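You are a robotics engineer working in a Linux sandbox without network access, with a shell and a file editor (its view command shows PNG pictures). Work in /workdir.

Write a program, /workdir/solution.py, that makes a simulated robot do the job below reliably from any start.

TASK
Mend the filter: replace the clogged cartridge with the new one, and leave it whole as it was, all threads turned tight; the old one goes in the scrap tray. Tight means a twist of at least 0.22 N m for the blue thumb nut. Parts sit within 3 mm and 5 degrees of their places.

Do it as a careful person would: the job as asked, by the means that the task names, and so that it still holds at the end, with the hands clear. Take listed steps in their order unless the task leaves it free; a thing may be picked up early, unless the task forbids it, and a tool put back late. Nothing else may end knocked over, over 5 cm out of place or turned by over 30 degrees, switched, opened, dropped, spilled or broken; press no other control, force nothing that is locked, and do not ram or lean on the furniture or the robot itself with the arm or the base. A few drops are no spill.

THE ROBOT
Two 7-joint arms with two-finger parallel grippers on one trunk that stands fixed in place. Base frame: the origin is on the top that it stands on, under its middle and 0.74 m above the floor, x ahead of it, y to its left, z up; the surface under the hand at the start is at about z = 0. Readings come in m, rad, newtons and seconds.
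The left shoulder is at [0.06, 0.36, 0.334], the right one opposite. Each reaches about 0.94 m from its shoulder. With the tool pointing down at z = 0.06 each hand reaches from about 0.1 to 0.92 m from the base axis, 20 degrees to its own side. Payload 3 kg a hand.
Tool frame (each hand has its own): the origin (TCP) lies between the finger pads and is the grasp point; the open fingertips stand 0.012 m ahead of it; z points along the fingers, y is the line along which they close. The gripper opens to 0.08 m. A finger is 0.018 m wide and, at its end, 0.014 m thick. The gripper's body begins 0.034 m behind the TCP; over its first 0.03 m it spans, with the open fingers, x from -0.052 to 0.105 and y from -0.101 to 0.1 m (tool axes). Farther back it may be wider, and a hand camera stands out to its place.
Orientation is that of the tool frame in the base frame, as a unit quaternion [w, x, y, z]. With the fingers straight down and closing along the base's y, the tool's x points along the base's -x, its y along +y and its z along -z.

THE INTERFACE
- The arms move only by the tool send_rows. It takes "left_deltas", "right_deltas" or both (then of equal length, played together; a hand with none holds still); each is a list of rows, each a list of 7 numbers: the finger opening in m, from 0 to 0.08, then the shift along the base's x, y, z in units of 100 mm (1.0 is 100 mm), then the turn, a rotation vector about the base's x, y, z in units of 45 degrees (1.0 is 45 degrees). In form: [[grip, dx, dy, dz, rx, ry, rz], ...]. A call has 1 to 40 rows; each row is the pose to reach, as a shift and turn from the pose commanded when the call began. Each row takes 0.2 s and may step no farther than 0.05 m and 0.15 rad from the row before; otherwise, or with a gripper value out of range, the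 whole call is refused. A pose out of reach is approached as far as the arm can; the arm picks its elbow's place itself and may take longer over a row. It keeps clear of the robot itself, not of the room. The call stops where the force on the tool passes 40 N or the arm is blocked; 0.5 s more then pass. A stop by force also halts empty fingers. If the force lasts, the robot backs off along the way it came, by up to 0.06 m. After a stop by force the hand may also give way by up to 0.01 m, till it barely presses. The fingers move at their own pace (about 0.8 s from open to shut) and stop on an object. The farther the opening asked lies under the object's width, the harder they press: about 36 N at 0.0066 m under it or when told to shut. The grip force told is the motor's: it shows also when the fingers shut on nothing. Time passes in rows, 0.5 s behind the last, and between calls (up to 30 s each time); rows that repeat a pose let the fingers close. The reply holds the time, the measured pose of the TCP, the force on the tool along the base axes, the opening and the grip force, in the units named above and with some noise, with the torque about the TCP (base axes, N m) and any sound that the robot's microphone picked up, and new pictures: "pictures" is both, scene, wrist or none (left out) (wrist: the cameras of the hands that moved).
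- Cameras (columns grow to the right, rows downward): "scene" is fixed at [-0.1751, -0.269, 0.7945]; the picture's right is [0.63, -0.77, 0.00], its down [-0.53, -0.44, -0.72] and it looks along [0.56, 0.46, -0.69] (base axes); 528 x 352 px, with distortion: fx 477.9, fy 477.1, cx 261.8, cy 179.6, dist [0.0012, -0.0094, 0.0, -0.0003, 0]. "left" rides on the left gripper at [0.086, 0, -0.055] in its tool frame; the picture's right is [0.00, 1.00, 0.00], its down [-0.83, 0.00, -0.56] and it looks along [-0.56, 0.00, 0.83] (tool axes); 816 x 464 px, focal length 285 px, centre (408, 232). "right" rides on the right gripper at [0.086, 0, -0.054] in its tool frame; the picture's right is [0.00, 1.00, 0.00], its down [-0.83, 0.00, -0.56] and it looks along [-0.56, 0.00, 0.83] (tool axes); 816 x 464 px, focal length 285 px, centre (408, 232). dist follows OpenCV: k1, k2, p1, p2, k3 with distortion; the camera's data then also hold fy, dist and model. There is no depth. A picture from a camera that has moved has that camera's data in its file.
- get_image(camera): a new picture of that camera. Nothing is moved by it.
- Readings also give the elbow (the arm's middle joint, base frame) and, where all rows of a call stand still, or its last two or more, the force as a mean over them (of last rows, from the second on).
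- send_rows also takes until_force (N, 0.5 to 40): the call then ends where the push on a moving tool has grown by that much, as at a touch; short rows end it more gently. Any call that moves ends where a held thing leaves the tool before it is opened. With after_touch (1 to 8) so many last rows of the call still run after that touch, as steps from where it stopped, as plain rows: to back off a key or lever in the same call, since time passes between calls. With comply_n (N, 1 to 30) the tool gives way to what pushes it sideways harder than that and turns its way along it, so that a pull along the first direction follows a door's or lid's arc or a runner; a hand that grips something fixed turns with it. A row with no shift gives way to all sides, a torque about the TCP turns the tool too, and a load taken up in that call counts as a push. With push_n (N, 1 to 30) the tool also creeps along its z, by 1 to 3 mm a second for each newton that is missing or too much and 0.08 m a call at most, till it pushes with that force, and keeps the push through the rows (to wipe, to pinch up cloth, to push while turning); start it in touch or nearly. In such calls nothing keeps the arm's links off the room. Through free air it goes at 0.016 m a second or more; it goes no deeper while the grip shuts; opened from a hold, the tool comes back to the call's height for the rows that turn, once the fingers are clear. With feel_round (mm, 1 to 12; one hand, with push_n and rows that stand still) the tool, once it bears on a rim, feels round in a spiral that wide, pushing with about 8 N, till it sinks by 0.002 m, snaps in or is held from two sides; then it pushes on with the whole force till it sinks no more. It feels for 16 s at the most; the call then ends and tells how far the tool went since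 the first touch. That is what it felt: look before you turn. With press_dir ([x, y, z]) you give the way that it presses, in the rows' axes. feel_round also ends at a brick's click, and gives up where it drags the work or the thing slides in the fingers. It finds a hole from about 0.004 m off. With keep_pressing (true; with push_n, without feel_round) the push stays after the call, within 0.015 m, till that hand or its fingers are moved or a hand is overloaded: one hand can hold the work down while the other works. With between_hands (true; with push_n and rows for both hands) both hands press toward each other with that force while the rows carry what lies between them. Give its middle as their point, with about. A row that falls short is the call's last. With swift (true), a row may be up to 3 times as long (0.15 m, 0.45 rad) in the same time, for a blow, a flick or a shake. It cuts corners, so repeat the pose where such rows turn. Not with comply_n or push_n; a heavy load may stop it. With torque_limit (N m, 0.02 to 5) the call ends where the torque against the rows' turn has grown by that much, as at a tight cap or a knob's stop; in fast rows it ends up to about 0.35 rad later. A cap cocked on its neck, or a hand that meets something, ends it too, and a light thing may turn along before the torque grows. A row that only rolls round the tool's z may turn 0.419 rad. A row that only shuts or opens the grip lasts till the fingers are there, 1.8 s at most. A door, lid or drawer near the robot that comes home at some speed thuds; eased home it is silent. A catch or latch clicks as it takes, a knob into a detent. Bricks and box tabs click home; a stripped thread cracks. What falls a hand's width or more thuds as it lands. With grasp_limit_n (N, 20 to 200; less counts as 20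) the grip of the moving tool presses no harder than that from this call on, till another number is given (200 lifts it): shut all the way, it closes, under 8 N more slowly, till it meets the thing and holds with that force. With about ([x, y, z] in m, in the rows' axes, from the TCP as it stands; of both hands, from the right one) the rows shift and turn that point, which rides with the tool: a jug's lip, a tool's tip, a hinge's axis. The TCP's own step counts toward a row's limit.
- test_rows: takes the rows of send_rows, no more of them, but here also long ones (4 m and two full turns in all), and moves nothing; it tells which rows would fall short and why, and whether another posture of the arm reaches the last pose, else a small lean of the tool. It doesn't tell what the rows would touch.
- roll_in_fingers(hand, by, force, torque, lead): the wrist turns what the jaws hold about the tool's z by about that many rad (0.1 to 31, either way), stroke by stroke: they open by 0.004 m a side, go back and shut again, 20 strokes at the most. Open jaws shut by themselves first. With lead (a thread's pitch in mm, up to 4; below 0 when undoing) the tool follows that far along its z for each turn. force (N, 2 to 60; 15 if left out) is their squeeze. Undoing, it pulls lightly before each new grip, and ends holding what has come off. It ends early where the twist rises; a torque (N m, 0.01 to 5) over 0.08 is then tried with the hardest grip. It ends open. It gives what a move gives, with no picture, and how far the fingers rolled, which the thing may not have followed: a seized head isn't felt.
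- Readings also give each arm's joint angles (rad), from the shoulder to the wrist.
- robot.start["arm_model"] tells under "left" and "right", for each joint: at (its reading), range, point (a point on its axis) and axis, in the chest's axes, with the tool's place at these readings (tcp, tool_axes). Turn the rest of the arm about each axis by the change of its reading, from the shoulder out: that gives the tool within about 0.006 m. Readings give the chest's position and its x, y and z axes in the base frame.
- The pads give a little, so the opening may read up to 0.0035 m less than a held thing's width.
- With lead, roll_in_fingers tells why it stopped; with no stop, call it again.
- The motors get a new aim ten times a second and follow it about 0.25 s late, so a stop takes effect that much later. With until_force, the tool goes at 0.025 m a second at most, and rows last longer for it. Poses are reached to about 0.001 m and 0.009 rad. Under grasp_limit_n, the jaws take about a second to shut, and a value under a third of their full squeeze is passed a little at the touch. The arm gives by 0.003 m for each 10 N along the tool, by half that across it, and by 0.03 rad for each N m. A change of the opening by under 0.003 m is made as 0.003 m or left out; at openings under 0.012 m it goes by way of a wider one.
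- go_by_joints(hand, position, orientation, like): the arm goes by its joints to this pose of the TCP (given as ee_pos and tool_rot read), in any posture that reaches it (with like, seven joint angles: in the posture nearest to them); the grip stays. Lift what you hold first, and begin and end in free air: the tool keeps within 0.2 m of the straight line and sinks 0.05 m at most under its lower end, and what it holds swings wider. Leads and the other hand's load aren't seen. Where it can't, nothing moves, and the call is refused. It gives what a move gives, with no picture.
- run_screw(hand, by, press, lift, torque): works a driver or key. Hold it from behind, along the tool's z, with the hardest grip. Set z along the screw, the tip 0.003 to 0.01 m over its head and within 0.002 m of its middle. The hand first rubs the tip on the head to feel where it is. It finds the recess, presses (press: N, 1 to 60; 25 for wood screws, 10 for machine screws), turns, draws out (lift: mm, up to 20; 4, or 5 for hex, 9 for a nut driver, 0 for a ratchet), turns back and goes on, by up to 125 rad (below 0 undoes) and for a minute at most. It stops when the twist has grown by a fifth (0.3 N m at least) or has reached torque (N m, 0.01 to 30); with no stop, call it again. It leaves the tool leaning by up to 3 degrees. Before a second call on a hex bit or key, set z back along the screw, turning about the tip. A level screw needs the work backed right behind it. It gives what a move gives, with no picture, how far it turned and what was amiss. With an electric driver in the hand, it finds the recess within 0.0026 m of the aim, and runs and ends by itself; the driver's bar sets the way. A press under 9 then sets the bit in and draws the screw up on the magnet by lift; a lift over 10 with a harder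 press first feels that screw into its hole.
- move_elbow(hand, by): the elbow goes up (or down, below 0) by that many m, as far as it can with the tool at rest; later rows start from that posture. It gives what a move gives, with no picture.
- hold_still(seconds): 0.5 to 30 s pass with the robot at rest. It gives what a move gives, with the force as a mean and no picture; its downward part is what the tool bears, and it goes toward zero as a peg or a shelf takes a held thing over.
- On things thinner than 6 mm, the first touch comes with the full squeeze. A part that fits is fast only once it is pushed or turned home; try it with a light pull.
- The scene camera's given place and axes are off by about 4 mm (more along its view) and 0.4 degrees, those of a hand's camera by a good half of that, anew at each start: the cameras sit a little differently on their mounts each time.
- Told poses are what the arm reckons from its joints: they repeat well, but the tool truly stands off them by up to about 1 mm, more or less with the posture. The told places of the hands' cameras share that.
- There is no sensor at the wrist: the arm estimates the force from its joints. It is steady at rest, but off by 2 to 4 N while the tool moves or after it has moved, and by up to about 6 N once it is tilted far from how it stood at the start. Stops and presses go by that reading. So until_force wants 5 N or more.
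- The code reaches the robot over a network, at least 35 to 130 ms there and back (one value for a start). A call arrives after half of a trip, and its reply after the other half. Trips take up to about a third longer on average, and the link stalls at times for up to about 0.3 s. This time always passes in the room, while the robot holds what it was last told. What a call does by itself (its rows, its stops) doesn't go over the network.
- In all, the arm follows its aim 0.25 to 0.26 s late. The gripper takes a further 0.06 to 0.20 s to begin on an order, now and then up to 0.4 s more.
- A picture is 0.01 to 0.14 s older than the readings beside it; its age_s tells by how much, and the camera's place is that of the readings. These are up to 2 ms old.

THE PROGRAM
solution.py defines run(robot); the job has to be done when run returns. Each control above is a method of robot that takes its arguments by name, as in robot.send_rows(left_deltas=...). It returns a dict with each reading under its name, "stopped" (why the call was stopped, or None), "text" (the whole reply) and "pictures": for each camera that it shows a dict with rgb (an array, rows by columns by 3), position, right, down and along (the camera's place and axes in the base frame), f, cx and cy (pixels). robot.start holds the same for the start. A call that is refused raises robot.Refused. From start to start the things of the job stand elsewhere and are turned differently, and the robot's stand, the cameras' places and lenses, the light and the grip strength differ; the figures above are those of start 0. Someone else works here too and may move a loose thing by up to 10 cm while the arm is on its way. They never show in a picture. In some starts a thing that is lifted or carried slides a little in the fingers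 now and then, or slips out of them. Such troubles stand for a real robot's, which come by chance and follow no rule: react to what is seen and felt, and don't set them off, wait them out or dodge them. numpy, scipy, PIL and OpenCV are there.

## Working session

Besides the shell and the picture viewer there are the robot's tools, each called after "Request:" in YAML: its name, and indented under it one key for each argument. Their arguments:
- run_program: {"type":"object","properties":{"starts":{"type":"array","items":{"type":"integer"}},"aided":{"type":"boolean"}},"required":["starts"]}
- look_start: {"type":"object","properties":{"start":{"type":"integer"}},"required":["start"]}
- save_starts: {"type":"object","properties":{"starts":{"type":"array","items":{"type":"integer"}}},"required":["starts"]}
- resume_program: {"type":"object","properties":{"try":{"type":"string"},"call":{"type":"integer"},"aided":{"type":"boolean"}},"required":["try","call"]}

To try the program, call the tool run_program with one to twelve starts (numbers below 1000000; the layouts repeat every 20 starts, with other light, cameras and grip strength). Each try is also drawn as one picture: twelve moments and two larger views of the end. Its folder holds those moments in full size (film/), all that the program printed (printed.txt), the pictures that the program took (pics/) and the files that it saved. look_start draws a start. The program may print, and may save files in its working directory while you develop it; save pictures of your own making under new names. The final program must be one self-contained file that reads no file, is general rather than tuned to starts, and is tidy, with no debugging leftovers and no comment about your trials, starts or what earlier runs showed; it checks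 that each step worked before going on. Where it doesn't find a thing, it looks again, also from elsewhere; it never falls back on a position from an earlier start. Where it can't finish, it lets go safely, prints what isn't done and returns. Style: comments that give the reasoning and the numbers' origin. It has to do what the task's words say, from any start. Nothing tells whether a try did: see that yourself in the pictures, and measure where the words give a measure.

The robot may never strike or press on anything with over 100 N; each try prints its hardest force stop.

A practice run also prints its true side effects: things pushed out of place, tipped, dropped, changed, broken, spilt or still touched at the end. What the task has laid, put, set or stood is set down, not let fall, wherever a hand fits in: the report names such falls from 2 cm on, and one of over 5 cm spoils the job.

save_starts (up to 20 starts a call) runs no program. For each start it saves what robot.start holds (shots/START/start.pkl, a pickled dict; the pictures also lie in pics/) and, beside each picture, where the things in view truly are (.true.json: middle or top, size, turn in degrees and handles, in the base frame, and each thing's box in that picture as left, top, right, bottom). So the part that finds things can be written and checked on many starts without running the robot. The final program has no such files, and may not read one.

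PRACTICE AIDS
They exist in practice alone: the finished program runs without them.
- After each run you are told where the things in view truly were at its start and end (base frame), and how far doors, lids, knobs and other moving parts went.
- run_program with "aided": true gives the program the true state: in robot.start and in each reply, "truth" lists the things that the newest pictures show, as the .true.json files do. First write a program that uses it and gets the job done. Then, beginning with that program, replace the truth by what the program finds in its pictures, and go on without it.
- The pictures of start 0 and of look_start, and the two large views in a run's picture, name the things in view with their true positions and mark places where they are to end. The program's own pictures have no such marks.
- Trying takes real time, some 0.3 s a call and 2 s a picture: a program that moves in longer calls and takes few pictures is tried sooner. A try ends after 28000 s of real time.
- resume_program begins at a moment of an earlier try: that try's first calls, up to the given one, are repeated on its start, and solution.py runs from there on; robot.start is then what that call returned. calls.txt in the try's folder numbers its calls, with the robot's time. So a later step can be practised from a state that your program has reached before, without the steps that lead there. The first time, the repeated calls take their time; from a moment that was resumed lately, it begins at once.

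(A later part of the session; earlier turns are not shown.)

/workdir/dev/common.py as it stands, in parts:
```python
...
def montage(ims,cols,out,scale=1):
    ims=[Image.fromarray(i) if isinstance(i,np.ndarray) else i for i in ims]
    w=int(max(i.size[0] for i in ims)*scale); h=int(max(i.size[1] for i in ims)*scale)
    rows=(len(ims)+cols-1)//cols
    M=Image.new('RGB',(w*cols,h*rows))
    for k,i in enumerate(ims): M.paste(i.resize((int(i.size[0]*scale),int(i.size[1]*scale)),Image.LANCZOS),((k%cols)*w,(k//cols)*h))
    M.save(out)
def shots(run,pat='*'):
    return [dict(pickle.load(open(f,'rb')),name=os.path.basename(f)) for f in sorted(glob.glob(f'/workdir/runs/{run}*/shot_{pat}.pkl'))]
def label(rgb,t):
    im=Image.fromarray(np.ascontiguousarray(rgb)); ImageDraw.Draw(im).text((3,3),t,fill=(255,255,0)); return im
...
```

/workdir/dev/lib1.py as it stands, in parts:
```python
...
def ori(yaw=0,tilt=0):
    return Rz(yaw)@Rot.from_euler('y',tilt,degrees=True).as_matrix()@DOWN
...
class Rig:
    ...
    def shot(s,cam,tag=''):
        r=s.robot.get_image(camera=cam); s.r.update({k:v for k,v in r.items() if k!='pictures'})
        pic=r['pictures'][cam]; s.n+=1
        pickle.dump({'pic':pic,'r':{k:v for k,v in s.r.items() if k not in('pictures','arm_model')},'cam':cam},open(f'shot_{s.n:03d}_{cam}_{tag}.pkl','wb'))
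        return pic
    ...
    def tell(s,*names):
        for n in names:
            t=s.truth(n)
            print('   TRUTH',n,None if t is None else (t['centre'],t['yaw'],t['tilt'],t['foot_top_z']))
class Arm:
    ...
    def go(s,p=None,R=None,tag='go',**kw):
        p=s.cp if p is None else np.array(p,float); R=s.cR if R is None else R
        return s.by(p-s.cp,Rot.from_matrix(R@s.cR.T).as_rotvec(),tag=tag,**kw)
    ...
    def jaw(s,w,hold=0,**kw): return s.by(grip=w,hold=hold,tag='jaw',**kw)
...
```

```bash
cd /workdir; ls runs; cat runs/007*/printed.txt | grep -v -e '^roll' | sed -E 's/ r=\[[^]]*\]//; s/ T=\[[^]]*\]//' | cut -c1-300
```

```text
002_start0
003_start0
004_start8
005_start2
006_start2
007_start1
go         t=1.2 real=1 p=[0.4074 0.2637 0.3198] e=[ 0.5 -0.4 -0.2] F=[0.5 0.1 0.7] w=0.08 gf=0.0 q4=2.658 q7=0.206
go         t=2.6 real=2 p=[ 0.3902 -0.1263  0.3204] e=[-0.4  0.2  0.4] F=[0.1 0.  0.6] w=0.08 gf=0.1 q4=2.538 q7=0.656
go         t=3.9 real=3 p=[0.4401 0.3596 0.3199] e=[ 0.1 -0.4 -0.1] F=[ 0.1  0.6 -0.1] w=0.08 gf=0.1 q4=2.608 q7=0.012
go         t=6.7 real=4 p=[0.3602 0.6804 0.3196] e=[ 0.2  0.4 -0.4] F=[1.6 1.  0.7] w=0.08 gf=0.0 q4=2.435 q7=-0.649
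go         t=8.4 real=5 p=[0.3999 0.0506 0.3301] e=[-0.1  0.6  0.1] F=[-0.4 -1.9  0. ] w=0.08 gf=0.1 q4=2.119 q7=0.878
spot (np.float64(0.02760132832980445), array([ 0.2774413 , -0.04515166]), 45, np.float64(0.035508167553461895))
spot (np.float64(0.015666789504865018), array([0.26143198, 0.1554118 ]), -20, np.float64(0.02143208850259655))
go         t=10.2 real=8 p=[0.3988 0.0763 0.3001] e=[-0.2  0.3  0.1] F=[ 1.  -1.9 -0.2] w=0.08 gf=0.1 q4=2.096 q7=0.915
go         t=11.8 real=9 p=[0.3994 0.0758 0.2102] e=[ 0.4 -0.2  0.2] F=[ 0.2 -1.8 -0.4] w=0.08 gf=0.1 q4=2.187 q7=0.923
go         t=24.0 real=20 p=[0.3991 0.0761 0.1698] e=[ 0.1  0.1 -0.2] F=[-1.  -0.6  0.5] w=0.0499 gf=0.0 q4=2.21 q7=1.733
jaw        t=25.7 real=25 p=[0.3992 0.0762 0.1699] e=[ 0.2  0.2 -0.1] F=[-1.4 -1.5  1. ] w=0.0334 gf=31.8 q4=2.208 q7=1.735
jaw        t=29.8 real=37 p=[0.3989 0.0761 0.1709] e=[-0.1  0.1 -0.1] F=[ 1.2 -0.5  0.3] w=0.0464 gf=0.0 q4=2.201 q7=-3.307
jaw        t=34.4 real=43 p=[0.3989 0.0762 0.1709] e=[-0.1  0.2 -0.1] F=[-0.3 -1.8  0.2] w=0.0352 gf=32.5 q4=2.208 q7=1.745
jaw        t=38.5 real=55 p=[0.3992 0.0764 0.1718] e=[ 0.2  0.4 -0.3] F=[0.1 0.1 0.7] w=0.0462 gf=0.0 q4=2.197 q7=-3.306
jaw        t=42.8 real=59 p=[0.3992 0.0761 0.1722] e=[0.2 0.1 0.1] F=[ 0.7 -0.4 -0.1] w=0.0346 gf=32.2 q4=2.208 q7=1.737
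jaw        t=46.8 real=70 p=[0.399  0.0762 0.1733] e=[0.  0.2 0.2] F=[ 0.5 -2.1 -0.8] w=0.0454 gf=0.0 q4=2.199 q7=-3.311
jaw        t=51.1 real=74 p=[0.3991 0.0763 0.1734] e=[0.1 0.3 0.3] F=[ 1.7 -1.5  0.5] w=0.0333 gf=31.7 q4=2.204 q7=1.744
jaw        t=55.4 real=87 p=[0.399  0.0762 0.1745] e=[0.  0.2 0.3] F=[ 1.7 -1.5  0.7] w=0.0461 gf=0.1 q4=2.199 q7=-3.314
jaw        t=60.0 real=92 p=[0.3991 0.0761 0.1743] e=[0.1 0.1 0.1] F=[ 1.  -0.9 -0.1] w=0.035 gf=31.9 q4=2.206 q7=1.747
jaw        t=64.1 real=103 p=[0.3991 0.0763 0.1753] e=[0.1 0.3 0.1] F=[ 0.4 -0.3  0.2] w=0.0461 gf=0.1 q4=2.199 q7=-3.318
jaw        t=68.7 real=108 p=[0.3993 0.0762 0.1752] e=[ 0.3  0.2 -0. ] F=[ 1.5 -1.9  0.8] w=0.0347 gf=31.3 q4=2.204 q7=1.749
jaw        t=72.8 real=119 p=[0.3989 0.0761 0.1762] e=[-0.1  0.1 -0. ] F=[-0.9 -0.8 -1.3] w=0.0458 gf=0.1 q4=2.197 q7=-3.327
jaw        t=77.4 real=125 p=[0.3989 0.0763 0.1759] e=[-0.1  0.3 -0.3] F=[ 1.2 -1.8 -0.3] w=0.033 gf=32.0 q4=2.206 q7=1.744
jaw        t=81.5 real=136 p=[0.399  0.0764 0.1768] e=[ 0.   0.4 -0.5] F=[-0.5 -1.3 -1.3] w=0.0459 gf=0.1 q4=2.199 q7=-3.323
jaw        t=85.6 real=140 p=[0.3991 0.0762 0.1769] e=[ 0.1  0.2 -0.4] F=[-0.5  0.2  0.1] w=0.035 gf=32.0 q4=2.204 q7=1.745
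pull       t=89.7 real=151 p=[0.3988 0.0758 0.1812] e=[-0.2 -0.2 -0.1] F=[ 0.1 -1.9  0.2] w=0.035 gf=32.1 q4=2.199 q7=-3.335
by         t=91.0 real=153 p=[0.3987 0.0756 0.211 ] e=[-0.3 -0.4 -0.3] F=[ 1.7 -0.4 -2.9] w=0.035 gf=32.3 q4=2.185 q7=-3.375
   TRUTH blue thumb nut ([0.399, 0.076, 0.205], 124.0, 0, [0.197, 0.213])
   TRUTH filter head ([0.399, 0.076, 0.092], -120.0, 0, [0.009, 0.174])
go         t=95.2 real=159 p=[ 0.2775 -0.0454  0.2108] e=[ 0.1 -0.2 -0.5] F=[ 0.5  1.5 -1.5] w=0.035 gf=31.7 q4=2.745 q7=0.065
   TRUTH blue thumb nut ([0.277, -0.046, 0.205], -84.0, 0, [0.197, 0.213])
go         t=97.2 real=161 p=[ 0.2774 -0.0453  0.0347] e=[-0.  -0.1 -0.3] F=[ 1.3 -0.4 -1.2] w=0.035 gf=31.6 q4=2.73 q7=0.436
   TRUTH blue thumb nut ([0.277, -0.045, 0.029], -84.0, 0, [0.021, 0.037])
touch      t=99.0 real=164 p=[ 0.2775 -0.0452  0.0227] e=[ 0.1 -0.   5.7] F=[ 0.5 -0.6  0.8] w=0.035 gf=32.0 q4=2.714 q7=0.457 stopped in row 6 (right hand): the force on the tool changed by as much as was asked; the commanded pose now lies on the row's line, as far along as the tool got
   TRUTH blue thumb nut ([0.277, -0.045, 0.017], -83.0, 0, [0.009, 0.025])
jaw        t=99.9 real=165 p=[ 0.2774 -0.0452  0.0227] e=[-0.1  0.   0. ] F=[ 0.4 -0.5  0.2] w=0.06 gf=0.2 q4=2.714 q7=0.457
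by         t=100.9 real=166 p=[ 0.2776 -0.0454  0.0725] e=[ 0.1 -0.2 -0.2] F=[ 0.7  1.4 -1. ] w=0.06 gf=0.1 q4=2.765 q7=0.325
   TRUTH blue thumb nut ([0.277, -0.045, 0.017], -83.0, 0, [0.009, 0.025])
go         t=102.8 real=168 p=[ 0.277  -0.0452  0.2297] e=[-0.4 -0.  -0.3] F=[1.8 0.  0.9] w=0.08 gf=0.0 q4=2.726 q7=0.051
spot (np.float64(0.029723039921923447), array([ 0.40042666, -0.09989288]), 0, np.float64(0.03589288361060629))
go         t=106.6 real=172 p=[0.3985 0.0759 0.2295] e=[-0.5 -0.1 -0.5] F=[-0.1 -0.9 -1.7] w=0.08 gf=0.0 q4=2.18 q7=0.97
go         t=108.0 real=173 p=[0.3987 0.0762 0.1897] e=[-0.3  0.2 -0.3] F=[ 0.3  1.4 -1.1] w=0.08 gf=0.0 q4=2.201 q7=1.002
go         t=109.7 real=175 p=[0.3987 0.0758 0.1459] e=[-0.3 -0.2 -0.1] F=[ 0.1  0.5 -1. ] w=0.08 gf=0.1 q4=2.215 q7=1.042
jaw        t=111.4 real=179 p=[0.3987 0.0757 0.146 ] e=[-0.3 -0.3  0. ] F=[ 0.   0.7 -0.1] w=0.0571 gf=31.8 q4=2.215 q7=1.042
lift       t=112.4 real=181 p=[0.3987 0.0757 0.1492] e=[-0.3 -0.3 -0.8] F=[ 0.4 -1.7 -1.1] w=0.0571 gf=31.7 q4=2.215 q7=1.038
lift       t=113.3 real=182 p=[0.3987 0.0757 0.154 ] e=[-0.3 -0.3  0. ] F=[-1.4 -1.1 -2.1] w=0.0571 gf=31.7 q4=2.215 q7=1.033
lift       t=114.3 real=183 p=[0.3984 0.0757 0.1582] e=[-0.6 -0.3  0.2] F=[ 1.5 -1.1 -2.4] w=0.0571 gf=32.5 q4=2.213 q7=1.03
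go         t=116.4 real=185 p=[0.3987 0.0759 0.275 ] e=[-0.3 -0.1  0. ] F=[ 0.  -1.3 -1.7] w=0.0571 gf=32.0 q4=2.135 q7=0.941
   TRUTH filter dome ([0.399, 0.076, 0.236], -120.0, 0, [0.188, 0.285])
   TRUTH pressure plate ([0.399, 0.076, 0.143], -119.0, 0, [0.137, 0.149])
   TRUTH filter head ([0.399, 0.076, 0.092], -120.0, 0, [0.009, 0.174])
go         t=119.1 real=188 p=[ 0.4003 -0.1     0.2748] e=[-0.1 -0.1 -0.2] F=[-0.4 -1.1 -0.3] w=0.0571 gf=32.4 q4=2.541 q7=0.581
   TRUTH filter dome ([0.401, -0.1, 0.236], -120.0, 0, [0.188, 0.285])
go         t=121.8 real=191 p=[ 0.4006 -0.0993  0.1081] e=[0.2 0.6 0.1] F=[ 1.8  1.2 -0.2] w=0.0571 gf=32.0 q4=2.637 q7=0.712
   TRUTH filter dome ([0.401, -0.099, 0.07], -120.0, 0, [0.021, 0.118])
touch      t=123.7 real=194 p=[ 0.4003 -0.0999  0.0959] e=[-0.1 -0.   5.9] F=[-0.3 -0.2 -0.4] w=0.0571 gf=31.6 q4=2.637 q7=0.735 stopped in row 6 (right hand): the force on the tool changed by as much as was asked; the commanded pose now lies on the row's line, as far along as the tool got
   TRUTH filter dome ([0.4, -0.1, 0.058], -120.0, 0, [0.009, 0.106])
jaw        t=124.8 real=196 p=[ 0.4003 -0.0999  0.0958] e=[ 0.   0.  -0.1] F=[-0.1 -0.7 -0.8] w=0.08 gf=0.1 q4=2.635 q7=0.735
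by         t=125.8 real=197 p=[ 0.4001 -0.0999  0.1459] e=[-0.2  0.   0. ] F=[-0.5  0.1 -1.1] w=0.08 gf=0.0 q4=2.641 q7=0.651
   TRUTH filter dome ([0.4, -0.1, 0.058], -120.0, 0, [0.009, 0.106])
go         t=127.0 real=198 p=[ 0.4001 -0.1     0.2304] e=[-0.3 -0.1  0.4] F=[-0.7 -0.7 -0.2] w=0.08 gf=0.2 q4=2.592 q7=0.588
go         t=129.4 real=200 p=[0.3992 0.0758 0.2299] e=[ 0.2 -0.2 -0.1] F=[ 0.4 -1.2 -0.8] w=0.08 gf=0.1 q4=2.168 q7=1.323
go         t=130.8 real=201 p=[0.3996 0.0757 0.1901] e=[ 0.6 -0.3  0.1] F=[ 0.9  0.1 -0.5] w=0.08 gf=0.0 q4=2.194 q7=1.356
go         t=132.4 real=202 p=[0.3991 0.0762 0.1507] e=[0.1 0.2 0.2] F=[ 0.7 -0.7  0.4] w=0.06 gf=0.1 q4=2.206 q7=1.395
jaw        t=134.1 real=205 p=[0.3992 0.0762 0.1507] e=[0.2 0.2 0.2] F=[ 0.9 -0.8  0.5] w=0.0366 gf=31.5 q4=2.206 q7=1.395
lift       t=135.1 real=207 p=[0.3992 0.0759 0.1546] e=[ 0.2 -0.1  0.1] F=[-0.4  0.4 -0.4] w=0.0366 gf=31.8 q4=2.204 q7=1.391
lift       t=136.1 real=208 p=[0.399  0.0762 0.1586] e=[0.  0.2 0.1] F=[-0.2 -0.6  0.6] w=0.0366 gf=31.3 q4=2.204 q7=1.386
go         t=137.4 real=209 p=[0.3986 0.0758 0.2096] e=[-0.4 -0.2 -0.4] F=[ 0.3  0.  -2.7] w=0.0366 gf=32.4 q4=2.185 q7=1.337
   TRUTH pressure plate ([0.399, 0.076, 0.202], -120.0, 0, [0.196, 0.208])
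   TRUTH clogged cartridge ([0.399, 0.076, 0.098], -120.0, 0, [0.059, 0.137])
   TRUTH filter head ([0.399, 0.076, 0.092], -120.0, 0, [0.009, 0.174])
go         t=139.2 real=212 p=[0.2615 0.1556 0.2097] e=[ 0.1  0.2 -0.3] F=[ 0.8 -0.9 -1.3] w=0.0366 gf=32.3 q4=2.178 q7=1.649
   TRUTH pressure plate ([0.261, 0.156, 0.202], -120.0, 0, [0.196, 0.208])
go         t=141.2 real=213 p=[0.2619 0.1555 0.0345] e=[0.5 0.1 0. ] F=[ 0.5  1.1 -0.2] w=0.0366 gf=32.1 q4=2.157 q7=1.84
   TRUTH pressure plate ([0.261, 0.156, 0.027], -120.0, 0, [0.021, 0.033])
touch      t=143.0 real=216 p=[0.2613 0.1555 0.0227] e=[-0.1  0.1  6.2] F=[0.9 0.7 0.8] w=0.0366 gf=31.8 q4=2.147 q7=1.85 stopped in row 6 (right hand): the force on the tool changed by as much as was asked; the commanded pose now lies on the row's line, as far along as the tool got
   TRUTH pressure plate ([0.261, 0.156, 0.015], -120.0, 0, [0.009, 0.021])
jaw        t=144.2 real=217 p=[0.2613 0.1555 0.0227] e=[0. 0. 0.] F=[0.8 0.8 0.6] w=0.0595 gf=0.0 q4=2.147 q7=1.85
by         t=145.2 real=218 p=[0.2615 0.1551 0.0724] e=[ 0.2 -0.4 -0.3] F=[ 0.3 -0.4 -1.4] w=0.0595 gf=0.0 q4=2.185 q7=1.799
   TRUTH pressure plate ([0.261, 0.156, 0.015], -120.0, 0, [0.009, 0.021])
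go         t=147.0 real=220 p=[0.2616 0.155  0.2299] e=[ 0.2 -0.4 -0.1] F=[ 0.3 -0.7 -1.1] w=0.0795 gf=0.0 q4=2.166 q7=1.621
go         t=149.2 real=222 p=[0.3993 0.0761 0.2306] e=[0.3 0.1 0.6] F=[-0.9 -1.3 -1.6] w=0.0795 gf=0.1 q4=2.175 q7=0.962
go         t=150.6 real=223 p=[0.3992 0.0757 0.19  ] e=[ 0.2 -0.3  0. ] F=[-0.4  0.  -0.9] w=0.0795 gf=0.0 q4=2.201 q7=0.995
go         t=152.2 real=224 p=[0.3991 0.0757 0.1466] e=[ 0.1 -0.3 -0.4] F=[-0.4 -1.3  1.5] w=0.0646 gf=0.0 q4=2.213 q7=1.037
palm       t=154.1 real=226 p=[0.3995 0.0763 0.1395] e=[ 0.5  0.3 12.5] F=[-0.5  1.3  0. ] w=0.0646 gf=0.1 q4=2.213 q7=1.044 stopped in row 6 (right hand): the force on the tool changed by as much as was asked; the commanded pose now lies on the row's line, as far along as the tool got
by         t=155.0 real=227 p=[0.3994 0.0763 0.1415] e=[-0.1  0.  -0. ] F=[-0.8 -0.5 -1.3] w=0.0646 gf=0.0 q4=2.211 q7=1.042
jaw        t=156.7 real=230 p=[0.3994 0.0763 0.1414] e=[-0.1  0.  -0.1] F=[-0.7 -0.3 -1.5] w=0.0402 gf=31.9 q4=2.211 q7=1.042
lift       t=157.7 real=231 p=[0.3992 0.0758 0.1453] e=[-0.3 -0.5 -0.2] F=[ 0.  0. -3.] w=0.0402 gf=32.2 q4=2.213 q7=1.037
lift       t=158.6 real=232 p=[0.3993 0.0761 0.1497] e=[-0.2 -0.2  0.2] F=[-1.6 -0.8 -0.6] w=0.0402 gf=32.3 q4=2.213 q7=1.033
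lift       t=159.5 real=233 p=[0.3993 0.076  0.1535] e=[-0.2 -0.3 -0. ] F=[-0.1 -0.5 -1.5] w=0.0402 gf=32.1 q4=2.211 q7=1.03
go         t=161.9 real=236 p=[0.3984 0.0756 0.275 ] e=[-0.6 -0.4  0. ] F=[-0.6 -0.7 -1.5] w=0.0402 gf=31.9 q4=2.135 q7=0.934
   TRUTH clogged cartridge ([0.398, 0.076, 0.231], -120.0, 0, [0.192, 0.27])
   TRUTH filter head ([0.399, 0.076, 0.092], -120.0, 0, [0.009, 0.174])
go         t=163.9 real=238 p=[0.3561 0.2799 0.2749] e=[-0.9 -0.1 -0.1] F=[ 1.1 -1.2 -0.9] w=0.0402 gf=31.3 q4=1.445 q7=1.278
   TRUTH clogged cartridge ([0.356, 0.28, 0.232], -120.0, 0, [0.193, 0.271])
go         t=165.8 real=240 p=[0.3565 0.28   0.107 ] e=[-0.5  0.  -0.5] F=[-0.8  0.2 -0.6] w=0.0402 gf=31.9 q4=1.539 q7=1.325
   TRUTH clogged cartridge ([0.356, 0.28, 0.064], -120.0, 0, [0.025, 0.103])
touch      t=167.7 real=243 p=[0.3569 0.2799 0.0955] e=[-0.1 -0.1  6. ] F=[ 1.4 -1.2  1.5] w=0.0402 gf=31.8 q4=1.534 q7=1.325 stopped in row 6 (right hand): the force on the tool changed by as much as was asked; the commanded pose now lies on the row's line, as far along as the tool got
   TRUTH clogged cartridge ([0.357, 0.28, 0.052], -120.0, 0, [0.013, 0.091])
jaw        t=168.9 real=244 p=[0.3569 0.2798 0.0954] e=[ 0.  -0.1 -0.1] F=[ 1.3 -1.   1. ] w=0.0602 gf=0.0 q4=1.534 q7=1.325
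by         t=169.9 real=245 p=[0.357  0.2795 0.1453] e=[ 0.1 -0.4 -0.2] F=[0.6 0.2 0.3] w=0.0602 gf=0.2 q4=1.541 q7=1.309
   TRUTH clogged cartridge ([0.357, 0.28, 0.052], -120.0, 0, [0.013, 0.091])
go         t=171.1 real=247 p=[0.3568 0.2788 0.2291] e=[-0.2 -1.2 -0.9] F=[ 0.9  0.8 -0.5] w=0.08 gf=0.1 q4=1.501 q7=1.279
go         t=173.5 real=248 p=[0.3986 0.0757 0.2296] e=[-0.4 -0.3 -0.4] F=[-0.2 -0.8 -0.4] w=0.08 gf=0.0 q4=2.176 q7=0.97
go         t=174.9 real=249 p=[0.3989 0.0754 0.1896] e=[-0.1 -0.6 -0.4] F=[ 0.9 -0.5  1. ] w=0.08 gf=0.0 q4=2.201 q7=1.0
go         t=177.7 real=251 p=[0.3984 0.0755 0.2095] e=[-0.6 -0.5 -0.5] F=[-0.1 -1.1  0.2] w=0.08 gf=0.0 q4=2.194 q7=-0.038
go         t=180.5 real=253 p=[0.3986 0.0759 0.2799] e=[-0.4 -0.1 -0.1] F=[ 2.2 -0.5 -2.1] w=0.08 gf=0.0 q4=2.121 q7=0.948
STATE {'h': [np.float64(0.399), np.float64(0.076)], 'pn': [np.float64(0.27744129509438575), np.float64(-0.04515166391748218)], 'yn': 45, 'pp': [np.float64(0.26143197881401115), np.float64(0.15541179684303372)], 'yp': -20, 'pd': [np.float64(0.40042665546914386), np.float64(-0.09989288361060628)], 'yd
```

```bash
cd /workdir && python3 -c "
import sys; sys.path.insert(0,'dev')
from common import *
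S=shots('007')
print([s['name'] for s in S])
sel=[s for s in S if any(k in s['name'] for k in ['survey','nut_lifted','nut_left','nut_high','dome_grip','dome_lifted','dome_left','dome_high'])]
montage([label(s['pic']['rgb'],s['name']) for s in sel],2,'dev/a.png')
sel=[s for s in S if any(k in s['name'] for k in ['plate_lifted','plate_left','plate_high','old_at','old_lifted','old_high'])]+S[-4:][::3]
montage([label(s['pic']['rgb'],s['name']) for s in sel],2,'dev/b.png')
"
```

```text
['shot_001_right_survey.pkl', 'shot_002_right_above.pkl', 'shot_003_right_cal.pkl', 'shot_004_right_cal.pkl', 'shot_005_right_cal.pkl', 'shot_006_right_cal.pkl', 'shot_007_right_cal.pkl', 'shot_008_right_cal.pkl', 'shot_009_right_nut_lifted.pkl', 'shot_010_right_nut_over.pkl', 'shot_011_right_nut_down.pkl', 'shot_012_right_nut_left.pkl', 'shot_013_right_nut_high.pkl', 'shot_014_right_dome_on.pkl', 'shot_015_right_dome_on.pkl', 'shot_016_right_dome_at.pkl', 'shot_017_right_dome_grip.pkl', 'shot_018_right_dome_lifted.pkl', 'shot_019_right_dome_over.pkl', 'shot_020_right_dome_down.pkl', 'shot_021_right_dome_left.pkl', 'shot_022_right_dome_high.pkl', 'shot_023_right_plate_on.pkl', 'shot_024_right_plate_on.pkl', 'shot_025_right_plate_at.pkl', 'shot_026_right_plate_grip.pkl', 'shot_027_right_plate_lifted.pkl', 'shot_028_right_plate_over.pkl', 'shot_029_right_plate_down.pkl', 'shot_030_right_plate_left.pkl', 'shot_031_right_plate_high.pkl', 'shot_032_right_old_on.pkl', 'shot_033_right_old_on.pkl', 'shot_034_right_old_at.pkl', 'shot_035_right_old_grip.pkl', 'shot_036_right_old_lifted.pkl', 'shot_037_right_old_over.pkl', 'shot_038_right_old_down.pkl', 'shot_039_right_old_left.pkl', 'shot_040_right_old_high.pkl', 'shot_041_right_bare.pkl', 'shot_042_right_bare.pkl', 'shot_043_right_bare.pkl', 'shot_044_right_bare.pkl']
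```

View /workdir/dev/a.png

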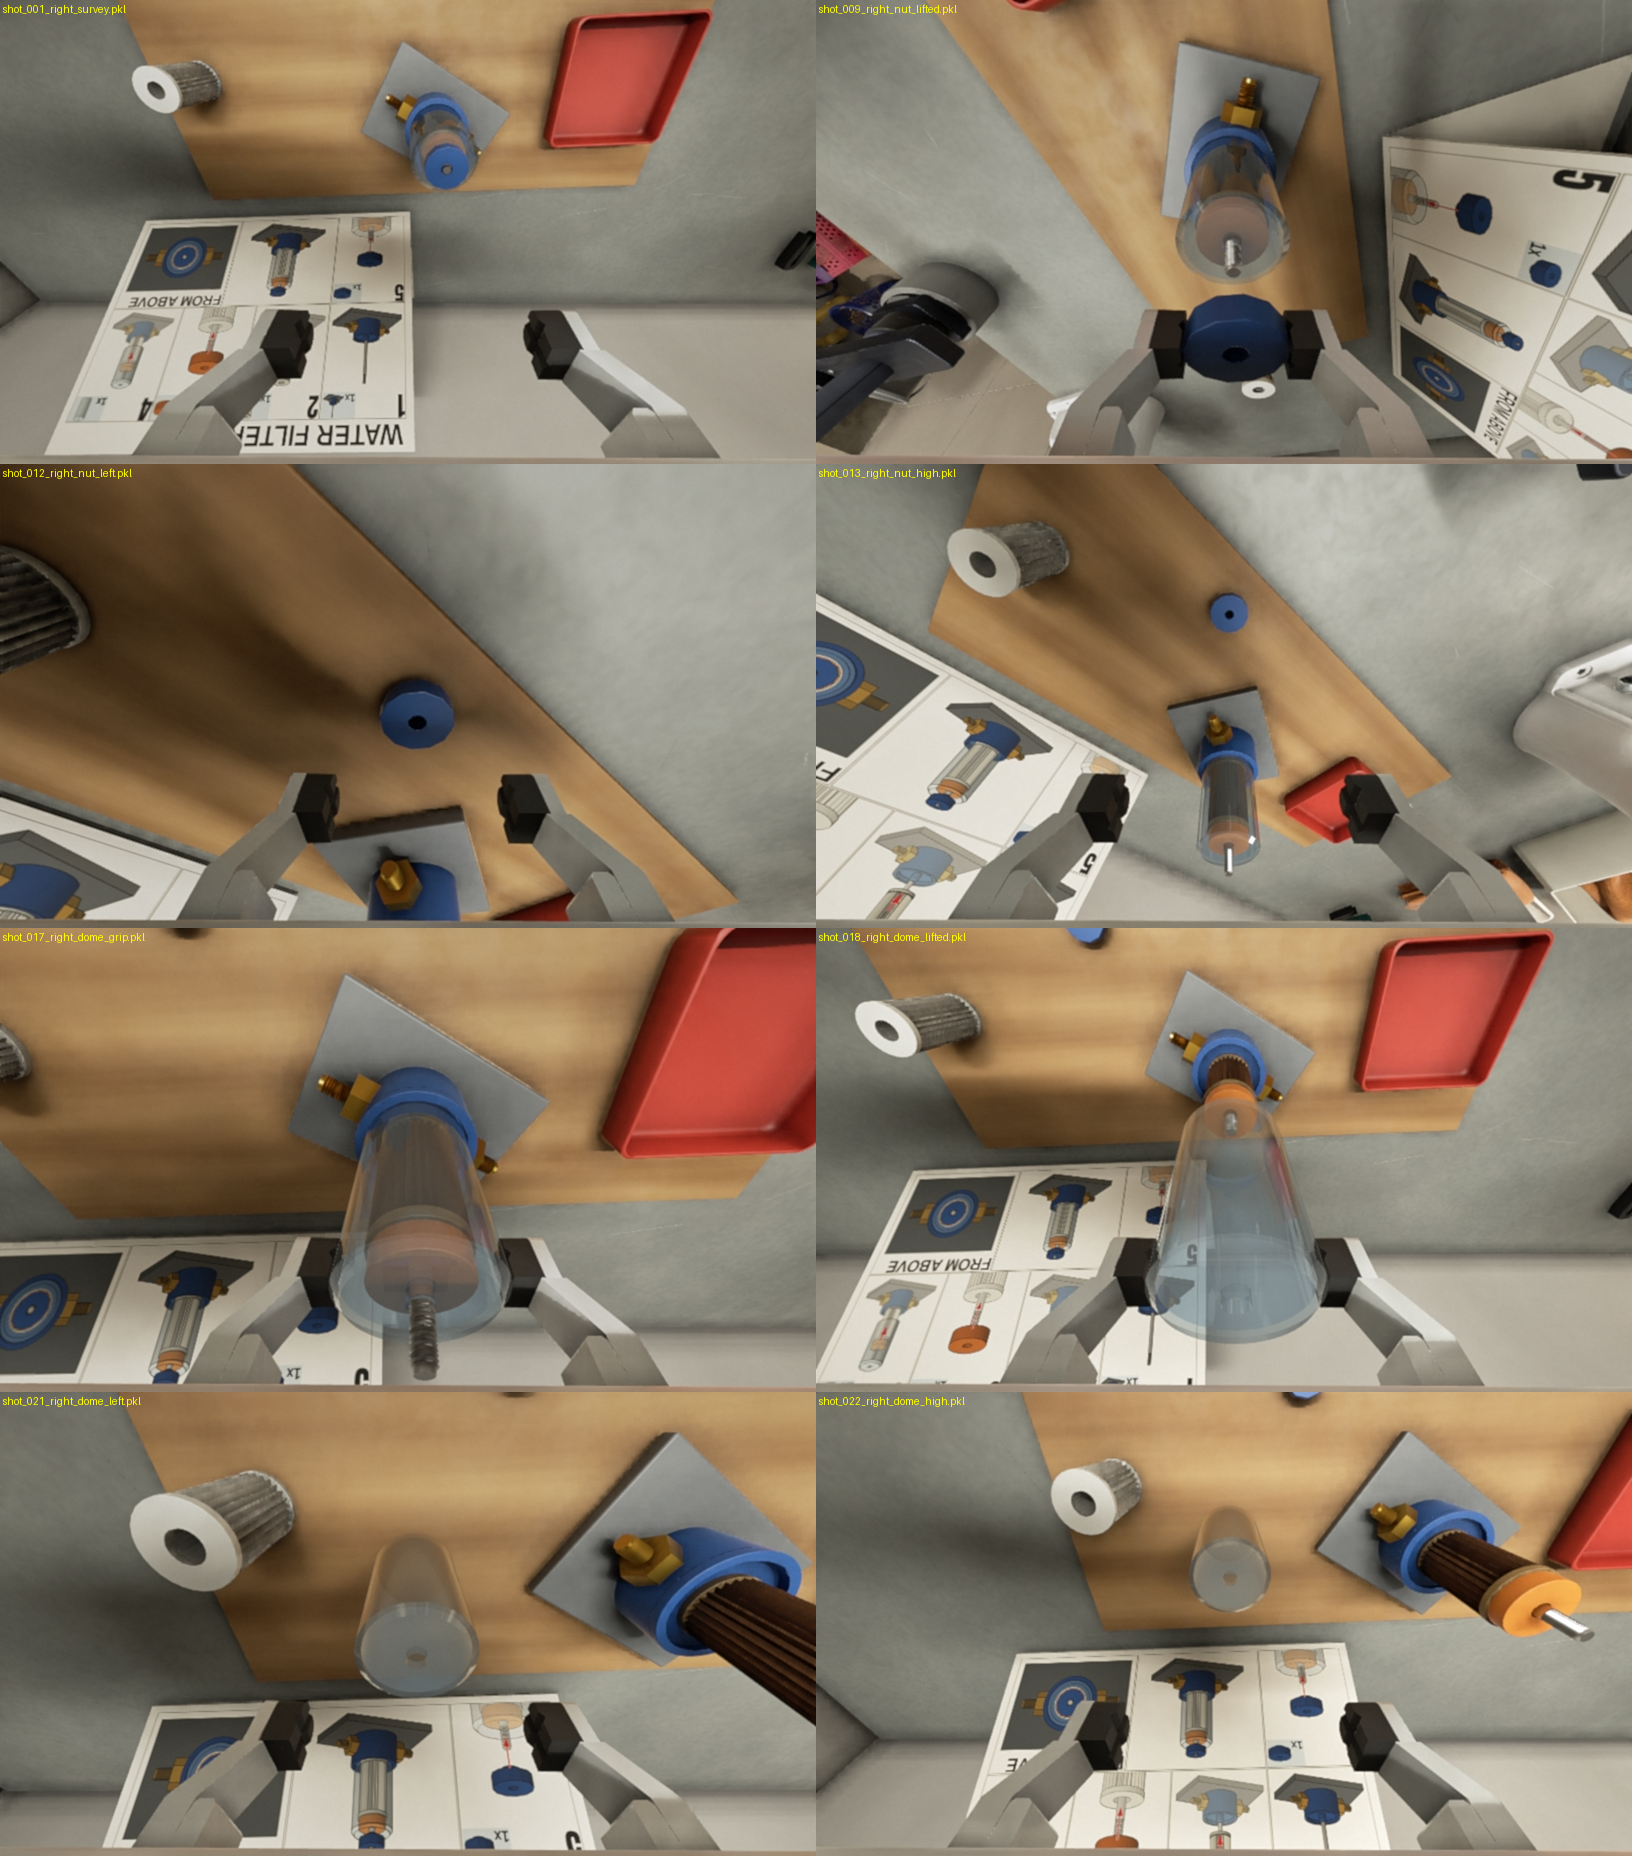

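View /workdir/dev/b.png

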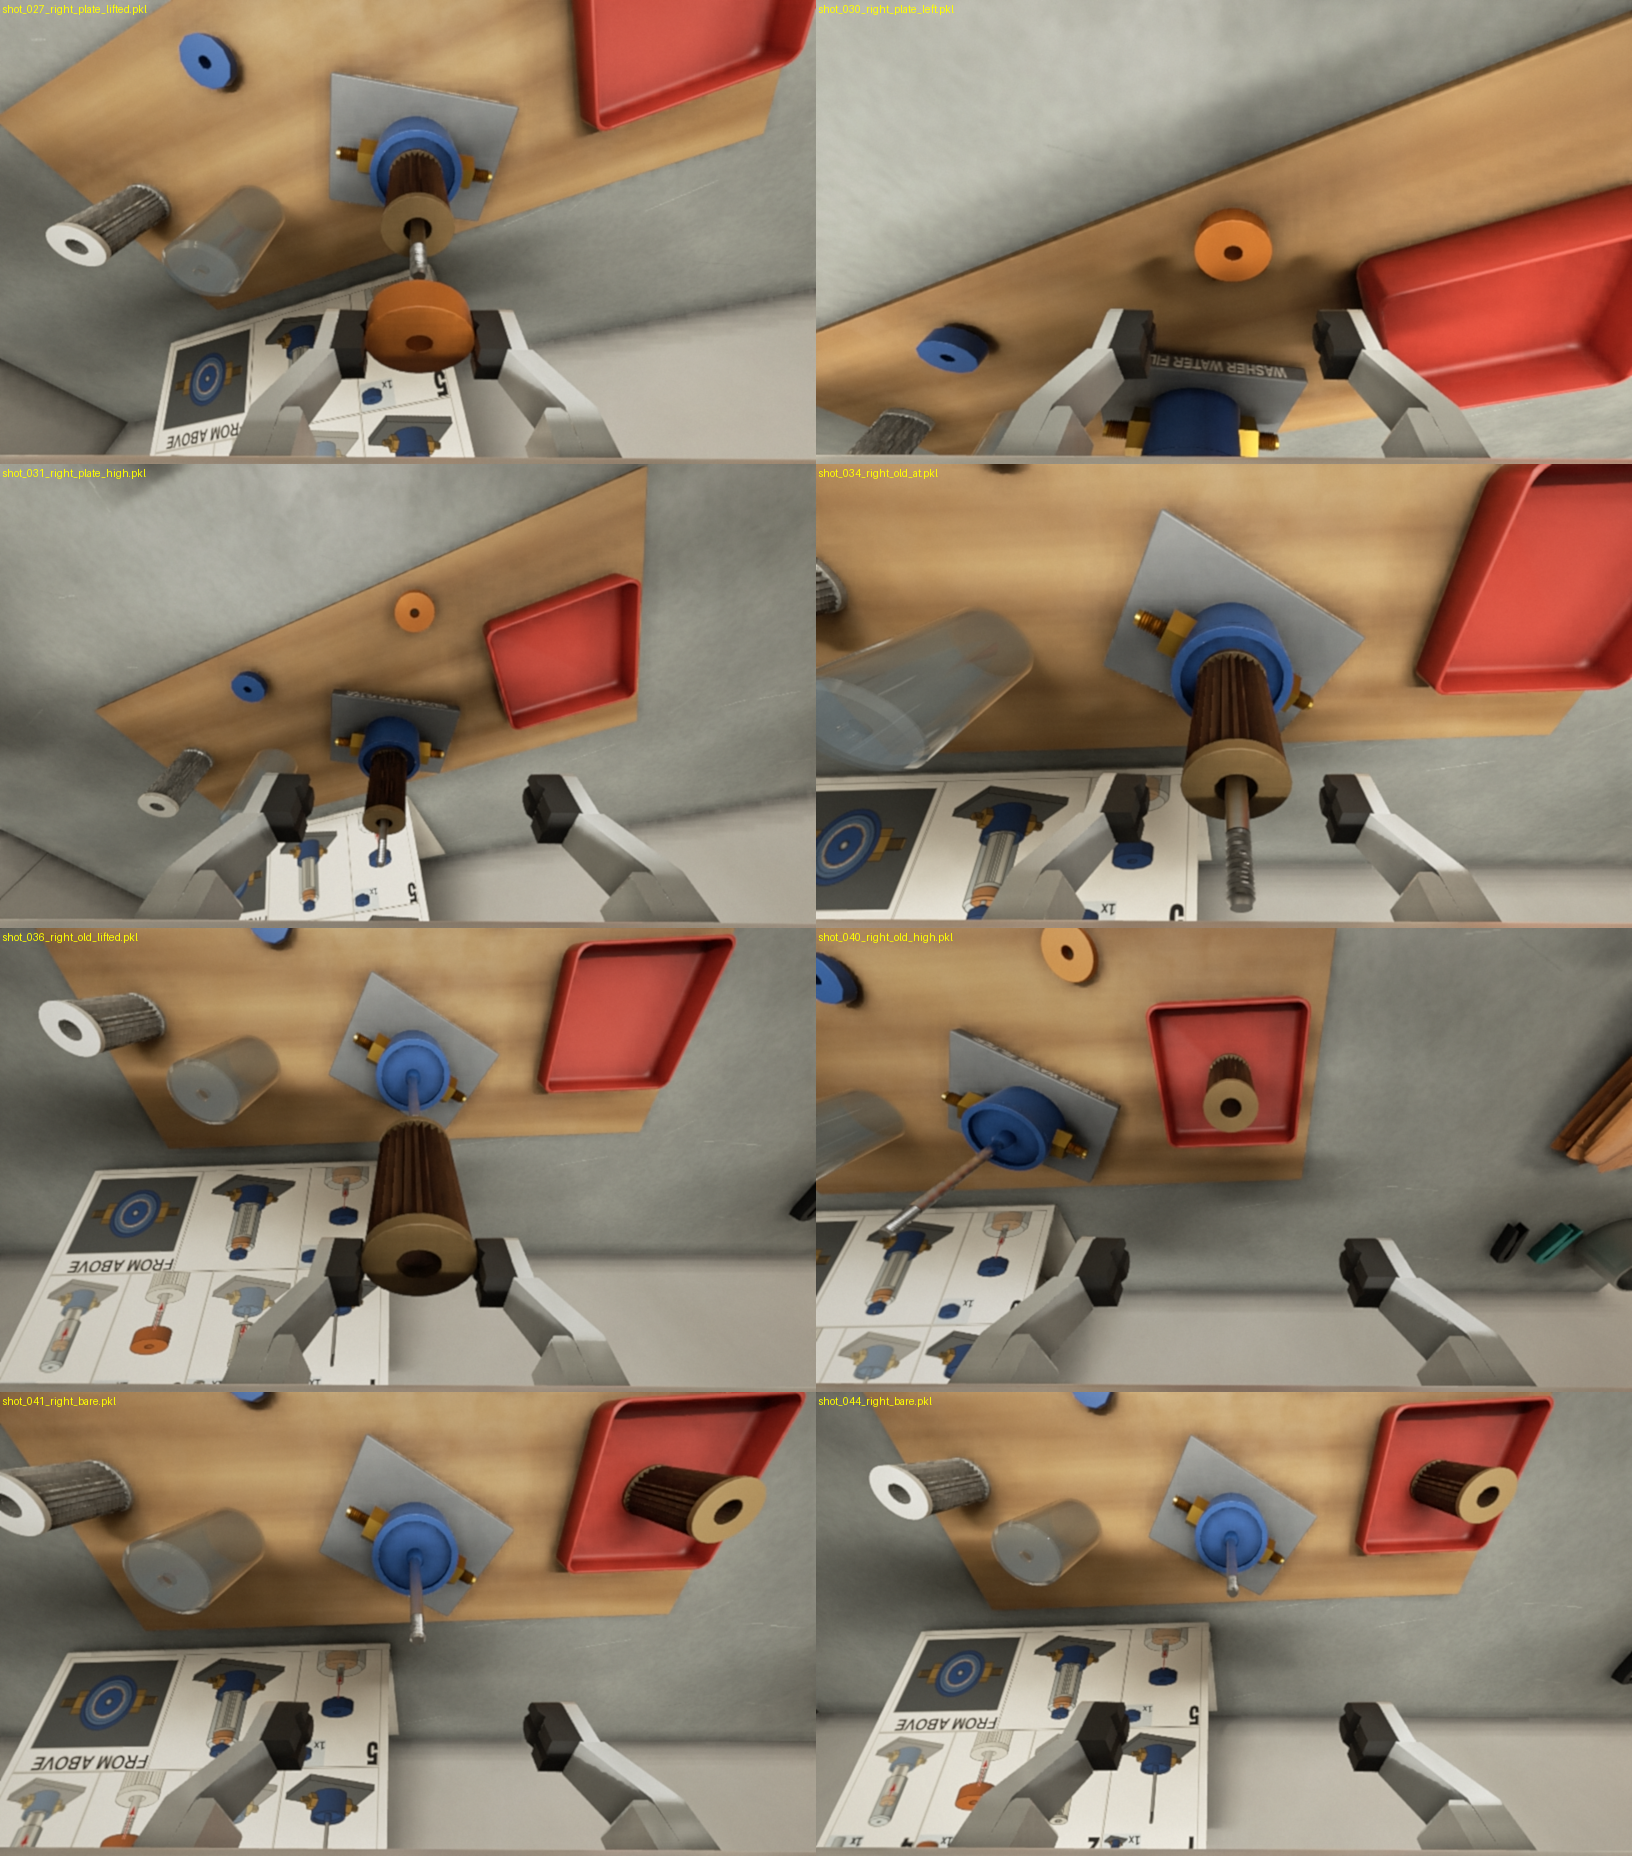

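```bash
cd /workdir && cat > dev/e7.py <<'E'
NUT,DOME,PLATE,OLD,NEW,HEAD='blue thumb nut','filter dome','pressure plate','clogged cartridge','new cartridge','filter head'
def yaw_of(R): return np.degrees(np.arctan2(-R[1,0],-R[0,0]))
def run(robot):
    g=Rig(robot); A=Arm(g,'right')
    h=np.array([.399,.076])
    def pick(name,p,yaw,z,w,zup,tag):
        A.go([*p,.23],ori(yaw),hold=1); g.shot('right',tag+'_pre')
        A.go([*p,z+.04],hold=2,grip=w); g.shot('right',tag+'_pre')
        A.go([*p,z],step=.015,hold=2); g.shot('right',tag+'_at')
        A.jaw(0.); g.shot('right',tag+'_grip')
        A.go([*p,zup]); g.tell(name)
        A.go([*h,zup],hold=1); g.shot('right',tag+'_held'); g.tell(name)
    def probe(name,zup,zin,zseat,offs,tag):
        for o in offs:
            o=np.array(o)/1000
            A.go([*(h+o),zup],hold=2)
            if zup-zin>.03:
                A.go([*(h+o),zup-.02],step=.005,until_force=6,tag='enter')
            A.go([*(h+o),zseat-.003],step=.005,until_force=8,tag='down%s'%(o*1000)); g.tell(name,HEAD)
            if np.any(o): A.go([*A.p[:2],zup],step=.02)
        g.shot('right',tag+'_seated')
        A.jaw(.08 if name==DOME else .055); g.tell(name)
        A.go([*h,.20],hold=1); g.shot('right',tag+'_done')
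    pick(NEW,[.354,-.197],0,.0915,.07,.275,'new')
    probe(NEW,.265,.15,.1415,[(1.5,0),(0,-3),(4.5,0),(0,0)],'new')
    pick(PLATE,[.2614,.1555],-20,.0228,.06,.21,'plate')
    probe(PLATE,.195,.15,.1505,[(1,0),(0,-2),(-3,0),(0,0)],'plate')
    pick(DOME,[.4003,-.0999],0,.096,.08,.275,'dome')
    probe(DOME,.270,.15,.146,[(1,0),(0,-2),(-3,0),(0,0)],'dome')
    pick(NUT,[.2774,-.0452],45,.0228,.06,.21,'nut')
    for o in [(1,0),(0,-2),(-3,0),(0,0)]:
        o=np.array(o)/1000
        A.go([*(h+o),.193],hold=2)
        A.go([*(h+o),.172],step=.003,until_force=6,tag='down%s'%(o*1000)); g.tell(NUT,HEAD)
        if np.any(o): A.go([*A.p[:2],.193],step=.02)
    g.shot('right','nut_on')
E
cat dev/lib1.py dev/e7.py > solution.py
```

```text
(no output)
```

Request:
resume_program:
  try: "007_start1"
  call: 144
  aided: true

```text
start 1: the program ran to its end; ended at 336 s after 113 calls; force stops 0; side effects: wf nut is still touched; picture: runs/008_start1/film.png
truly, at the start (base frame, m): filter head middle [0.399, 0.076, 0.092], turned -120.0 degrees; new cartridge middle [0.354, -0.197, 0.048], turned -169.0 degrees; pressure plate middle [0.399, 0.076, 0.143], turned -120.0 degrees; filter dome middle [0.399, 0.076, 0.108], turned -120.0 degrees; blue thumb nut middle [0.399, 0.076, 0.164], turned -120.0 degrees; clogged cartridge middle [0.399, 0.076, 0.098], turned -120.0 degrees; scrap tray top [0.357, 0.28, 0.013], turned 92.0 degrees; scrap tray middle [0.357, 0.28, 0.024], turned -88.0 degrees; filter leaflet middle [0.64, -0.159, 0.133], turned -88.0 degrees; filter board middle [0.366, 0.055, 0.005], turned -88.0 degrees
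truly, at the end (base frame, m): filter head middle [0.399, 0.074, 0.092], turned -119.0 degrees; new cartridge middle [0.4, 0.074, 0.098], turned -167.0 degrees; pressure plate middle [0.4, 0.074, 0.143], turned -122.0 degrees; filter dome middle [0.399, 0.074, 0.108], turned -121.0 degrees; blue thumb nut middle [0.4, 0.076, 0.182], turned -83.0 degrees; clogged cartridge middle [0.357, 0.28, 0.052], turned -120.0 degrees; scrap tray top [0.357, 0.28, 0.013], turned 92.0 degrees; filter board middle [0.367, 0.055, 0.005], turned -88.0 degrees; scrap tray middle [0.357, 0.28, 0.024], turned -88.0 degrees; folded orange t-shirt middle [0.351, 0.74, 0.031], turned -89.0 degrees; folded orange t-shirt middle [0.361, 0.744, 0.01], turned -91.0 degrees; filter leaflet middle [0.64, -0.159, 0.133], turned -88.0 degrees; orange t-shirt middle [0.104, 0.784, 0.036], its own corners (two of the hem, then the upper outer ends) [[0.025, 0.78, 0.005], [0.097, 0.788, 0.005], [0.153, 0.686, 0.005], [0.049, 0.861, 0.005]], the middle of its top edge [0.188, 0.761, 0.009], 20% lying open; black peg middle [0.607, 0.69, 0.008], turned -82.0 degrees; teal peg middle [0.607, 0.755, 0.008], turned -96.0 degrees; white wash basket middle [0.101, 0.775, 0.04], turned -90.0 degrees
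TH blue thumb nut ([0.399, 0.076, 0.171], -83.0, 0, [0.163, 0.179])
   TRUTH filter head ([0.399, 0.076, 0.092], -120.0, 0, [0.009, 0.174])
go         t=327.1 real=431 p=[0.3999 0.0755 0.1938] e=[ 1.2 -0.3  0.8] r=[ 0.1 -0.1 -0. ] F=[-1.5  0.8 -1.4] T=[0.0, -0.15, -0.01] w=0.035 gf=31.5 q4=2.194 q7=0.23
go         t=328.2 real=432 p=[0.4    0.074  0.1925] e=[ 1.   0.  -0.5] r=[0. 0. 0.] F=[-1.  -0.2 -1.4] T=[0.07, -0.06, 0.03] w=0.035 gf=32.4 q4=2.199 q7=0.229
down[ 0. -2.] t=329.6 real=435 p=[0.3996 0.0739 0.1868] e=[ 0.6 -0.1 14.8] r=[0. 0. 0.] F=[ 1.8 -0.6 -0.9] T=[0.07, 0.25, 0.05] w=0.035 gf=31.9 q4=2.201 q7=0.234 stopped in row 4 (right hand): the force on the tool changed by as much as was asked; the commanded pose now lies on the row's line, as far along as the tool got
   TRUTH blue thumb nut ([0.4, 0.074, 0.181], -83.0, 5, [0.171, 0.191])
   TRUTH filter head ([0.399, 0.074, 0.092], -119.0, 0, [0.009, 0.174])
go         t=330.4 real=436 p=[0.3999 0.0739 0.1932] e=[0.3 0.  0.2] r=[0. 0. 0.] F=[ 0.1 -0.8 -0.9] T=[0.12, 0.1, 0.03] w=0.035 gf=31.6 q4=2.199 q7=0.227
go         t=331.5 real=437 p=[0.3968 0.0759 0.1929] e=[ 0.8 -0.1 -0.1] r=[0. 0. 0.] F=[ 1.3 -1.4  0.3] T=[0.26, 0.2, 0.1] w=0.035 gf=31.6 q4=2.199 q7=0.234
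down[-3.  0.] t=332.9 real=439 p=[0.3964 0.0756 0.1877] e=[ 0.4 -0.4 15.7] r=[0. 0. 0.] F=[ 1.3 -1.   0.7] T=[0.23, 0.19, 0.11] w=0.035 gf=31.5 q4=2.204 q7=0.239 stopped in row 4 (right hand): the force on the tool changed by as much as was asked; the commanded pose now lies on the row's line, as far along as the tool got
   TRUTH blue thumb nut ([0.397, 0.076, 0.182], -83.0, 5, [0.172, 0.193])
   TRUTH filter head ([0.399, 0.074, 0.092], -119.0, 0, [0.009, 0.174])
go         t=333.6 real=441 p=[0.3964 0.0755 0.193 ] e=[ 0.  -0.1  0. ] r=[0. 0. 0.] F=[-0.1 -0.1 -0.7] T=[0.12, -0.02, 0.1] w=0.035 gf=31.8 q4=2.203 q7=0.234
go         t=334.8 real=442 p=[0.3994 0.0761 0.1929] e=[ 0.4  0.1 -0.1] r=[0. 0. 0.] F=[ 0.8 -0.3 -0.5] T=[0.13, 0.03, 0.12] w=0.035 gf=32.2 q4=2.194 q7=0.232
down[0. 0.] t=336.2 real=444 p=[0.3994 0.0758 0.1871] e=[ 0.4 -0.2 15.1] r=[0. 0. 0.] F=[-1.6 -1.6  1. ] T=[0.22, -0.18, 0.15] w=0.035 gf=32.1 q4=2.197 q7=0.237 stopped in row 4 (right hand): the force on the tool changed by as much as was asked; the commanded pose now lies on the row's line, as far along as the tool got
   TRUTH blue thumb nut ([0.4, 0.076, 0.182], -83.0, 5, [0.171, 0.192])
   TRUTH filter head ([0.399, 0.074, 0.092], -119.0, 0, [0.009, 0.174])
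```

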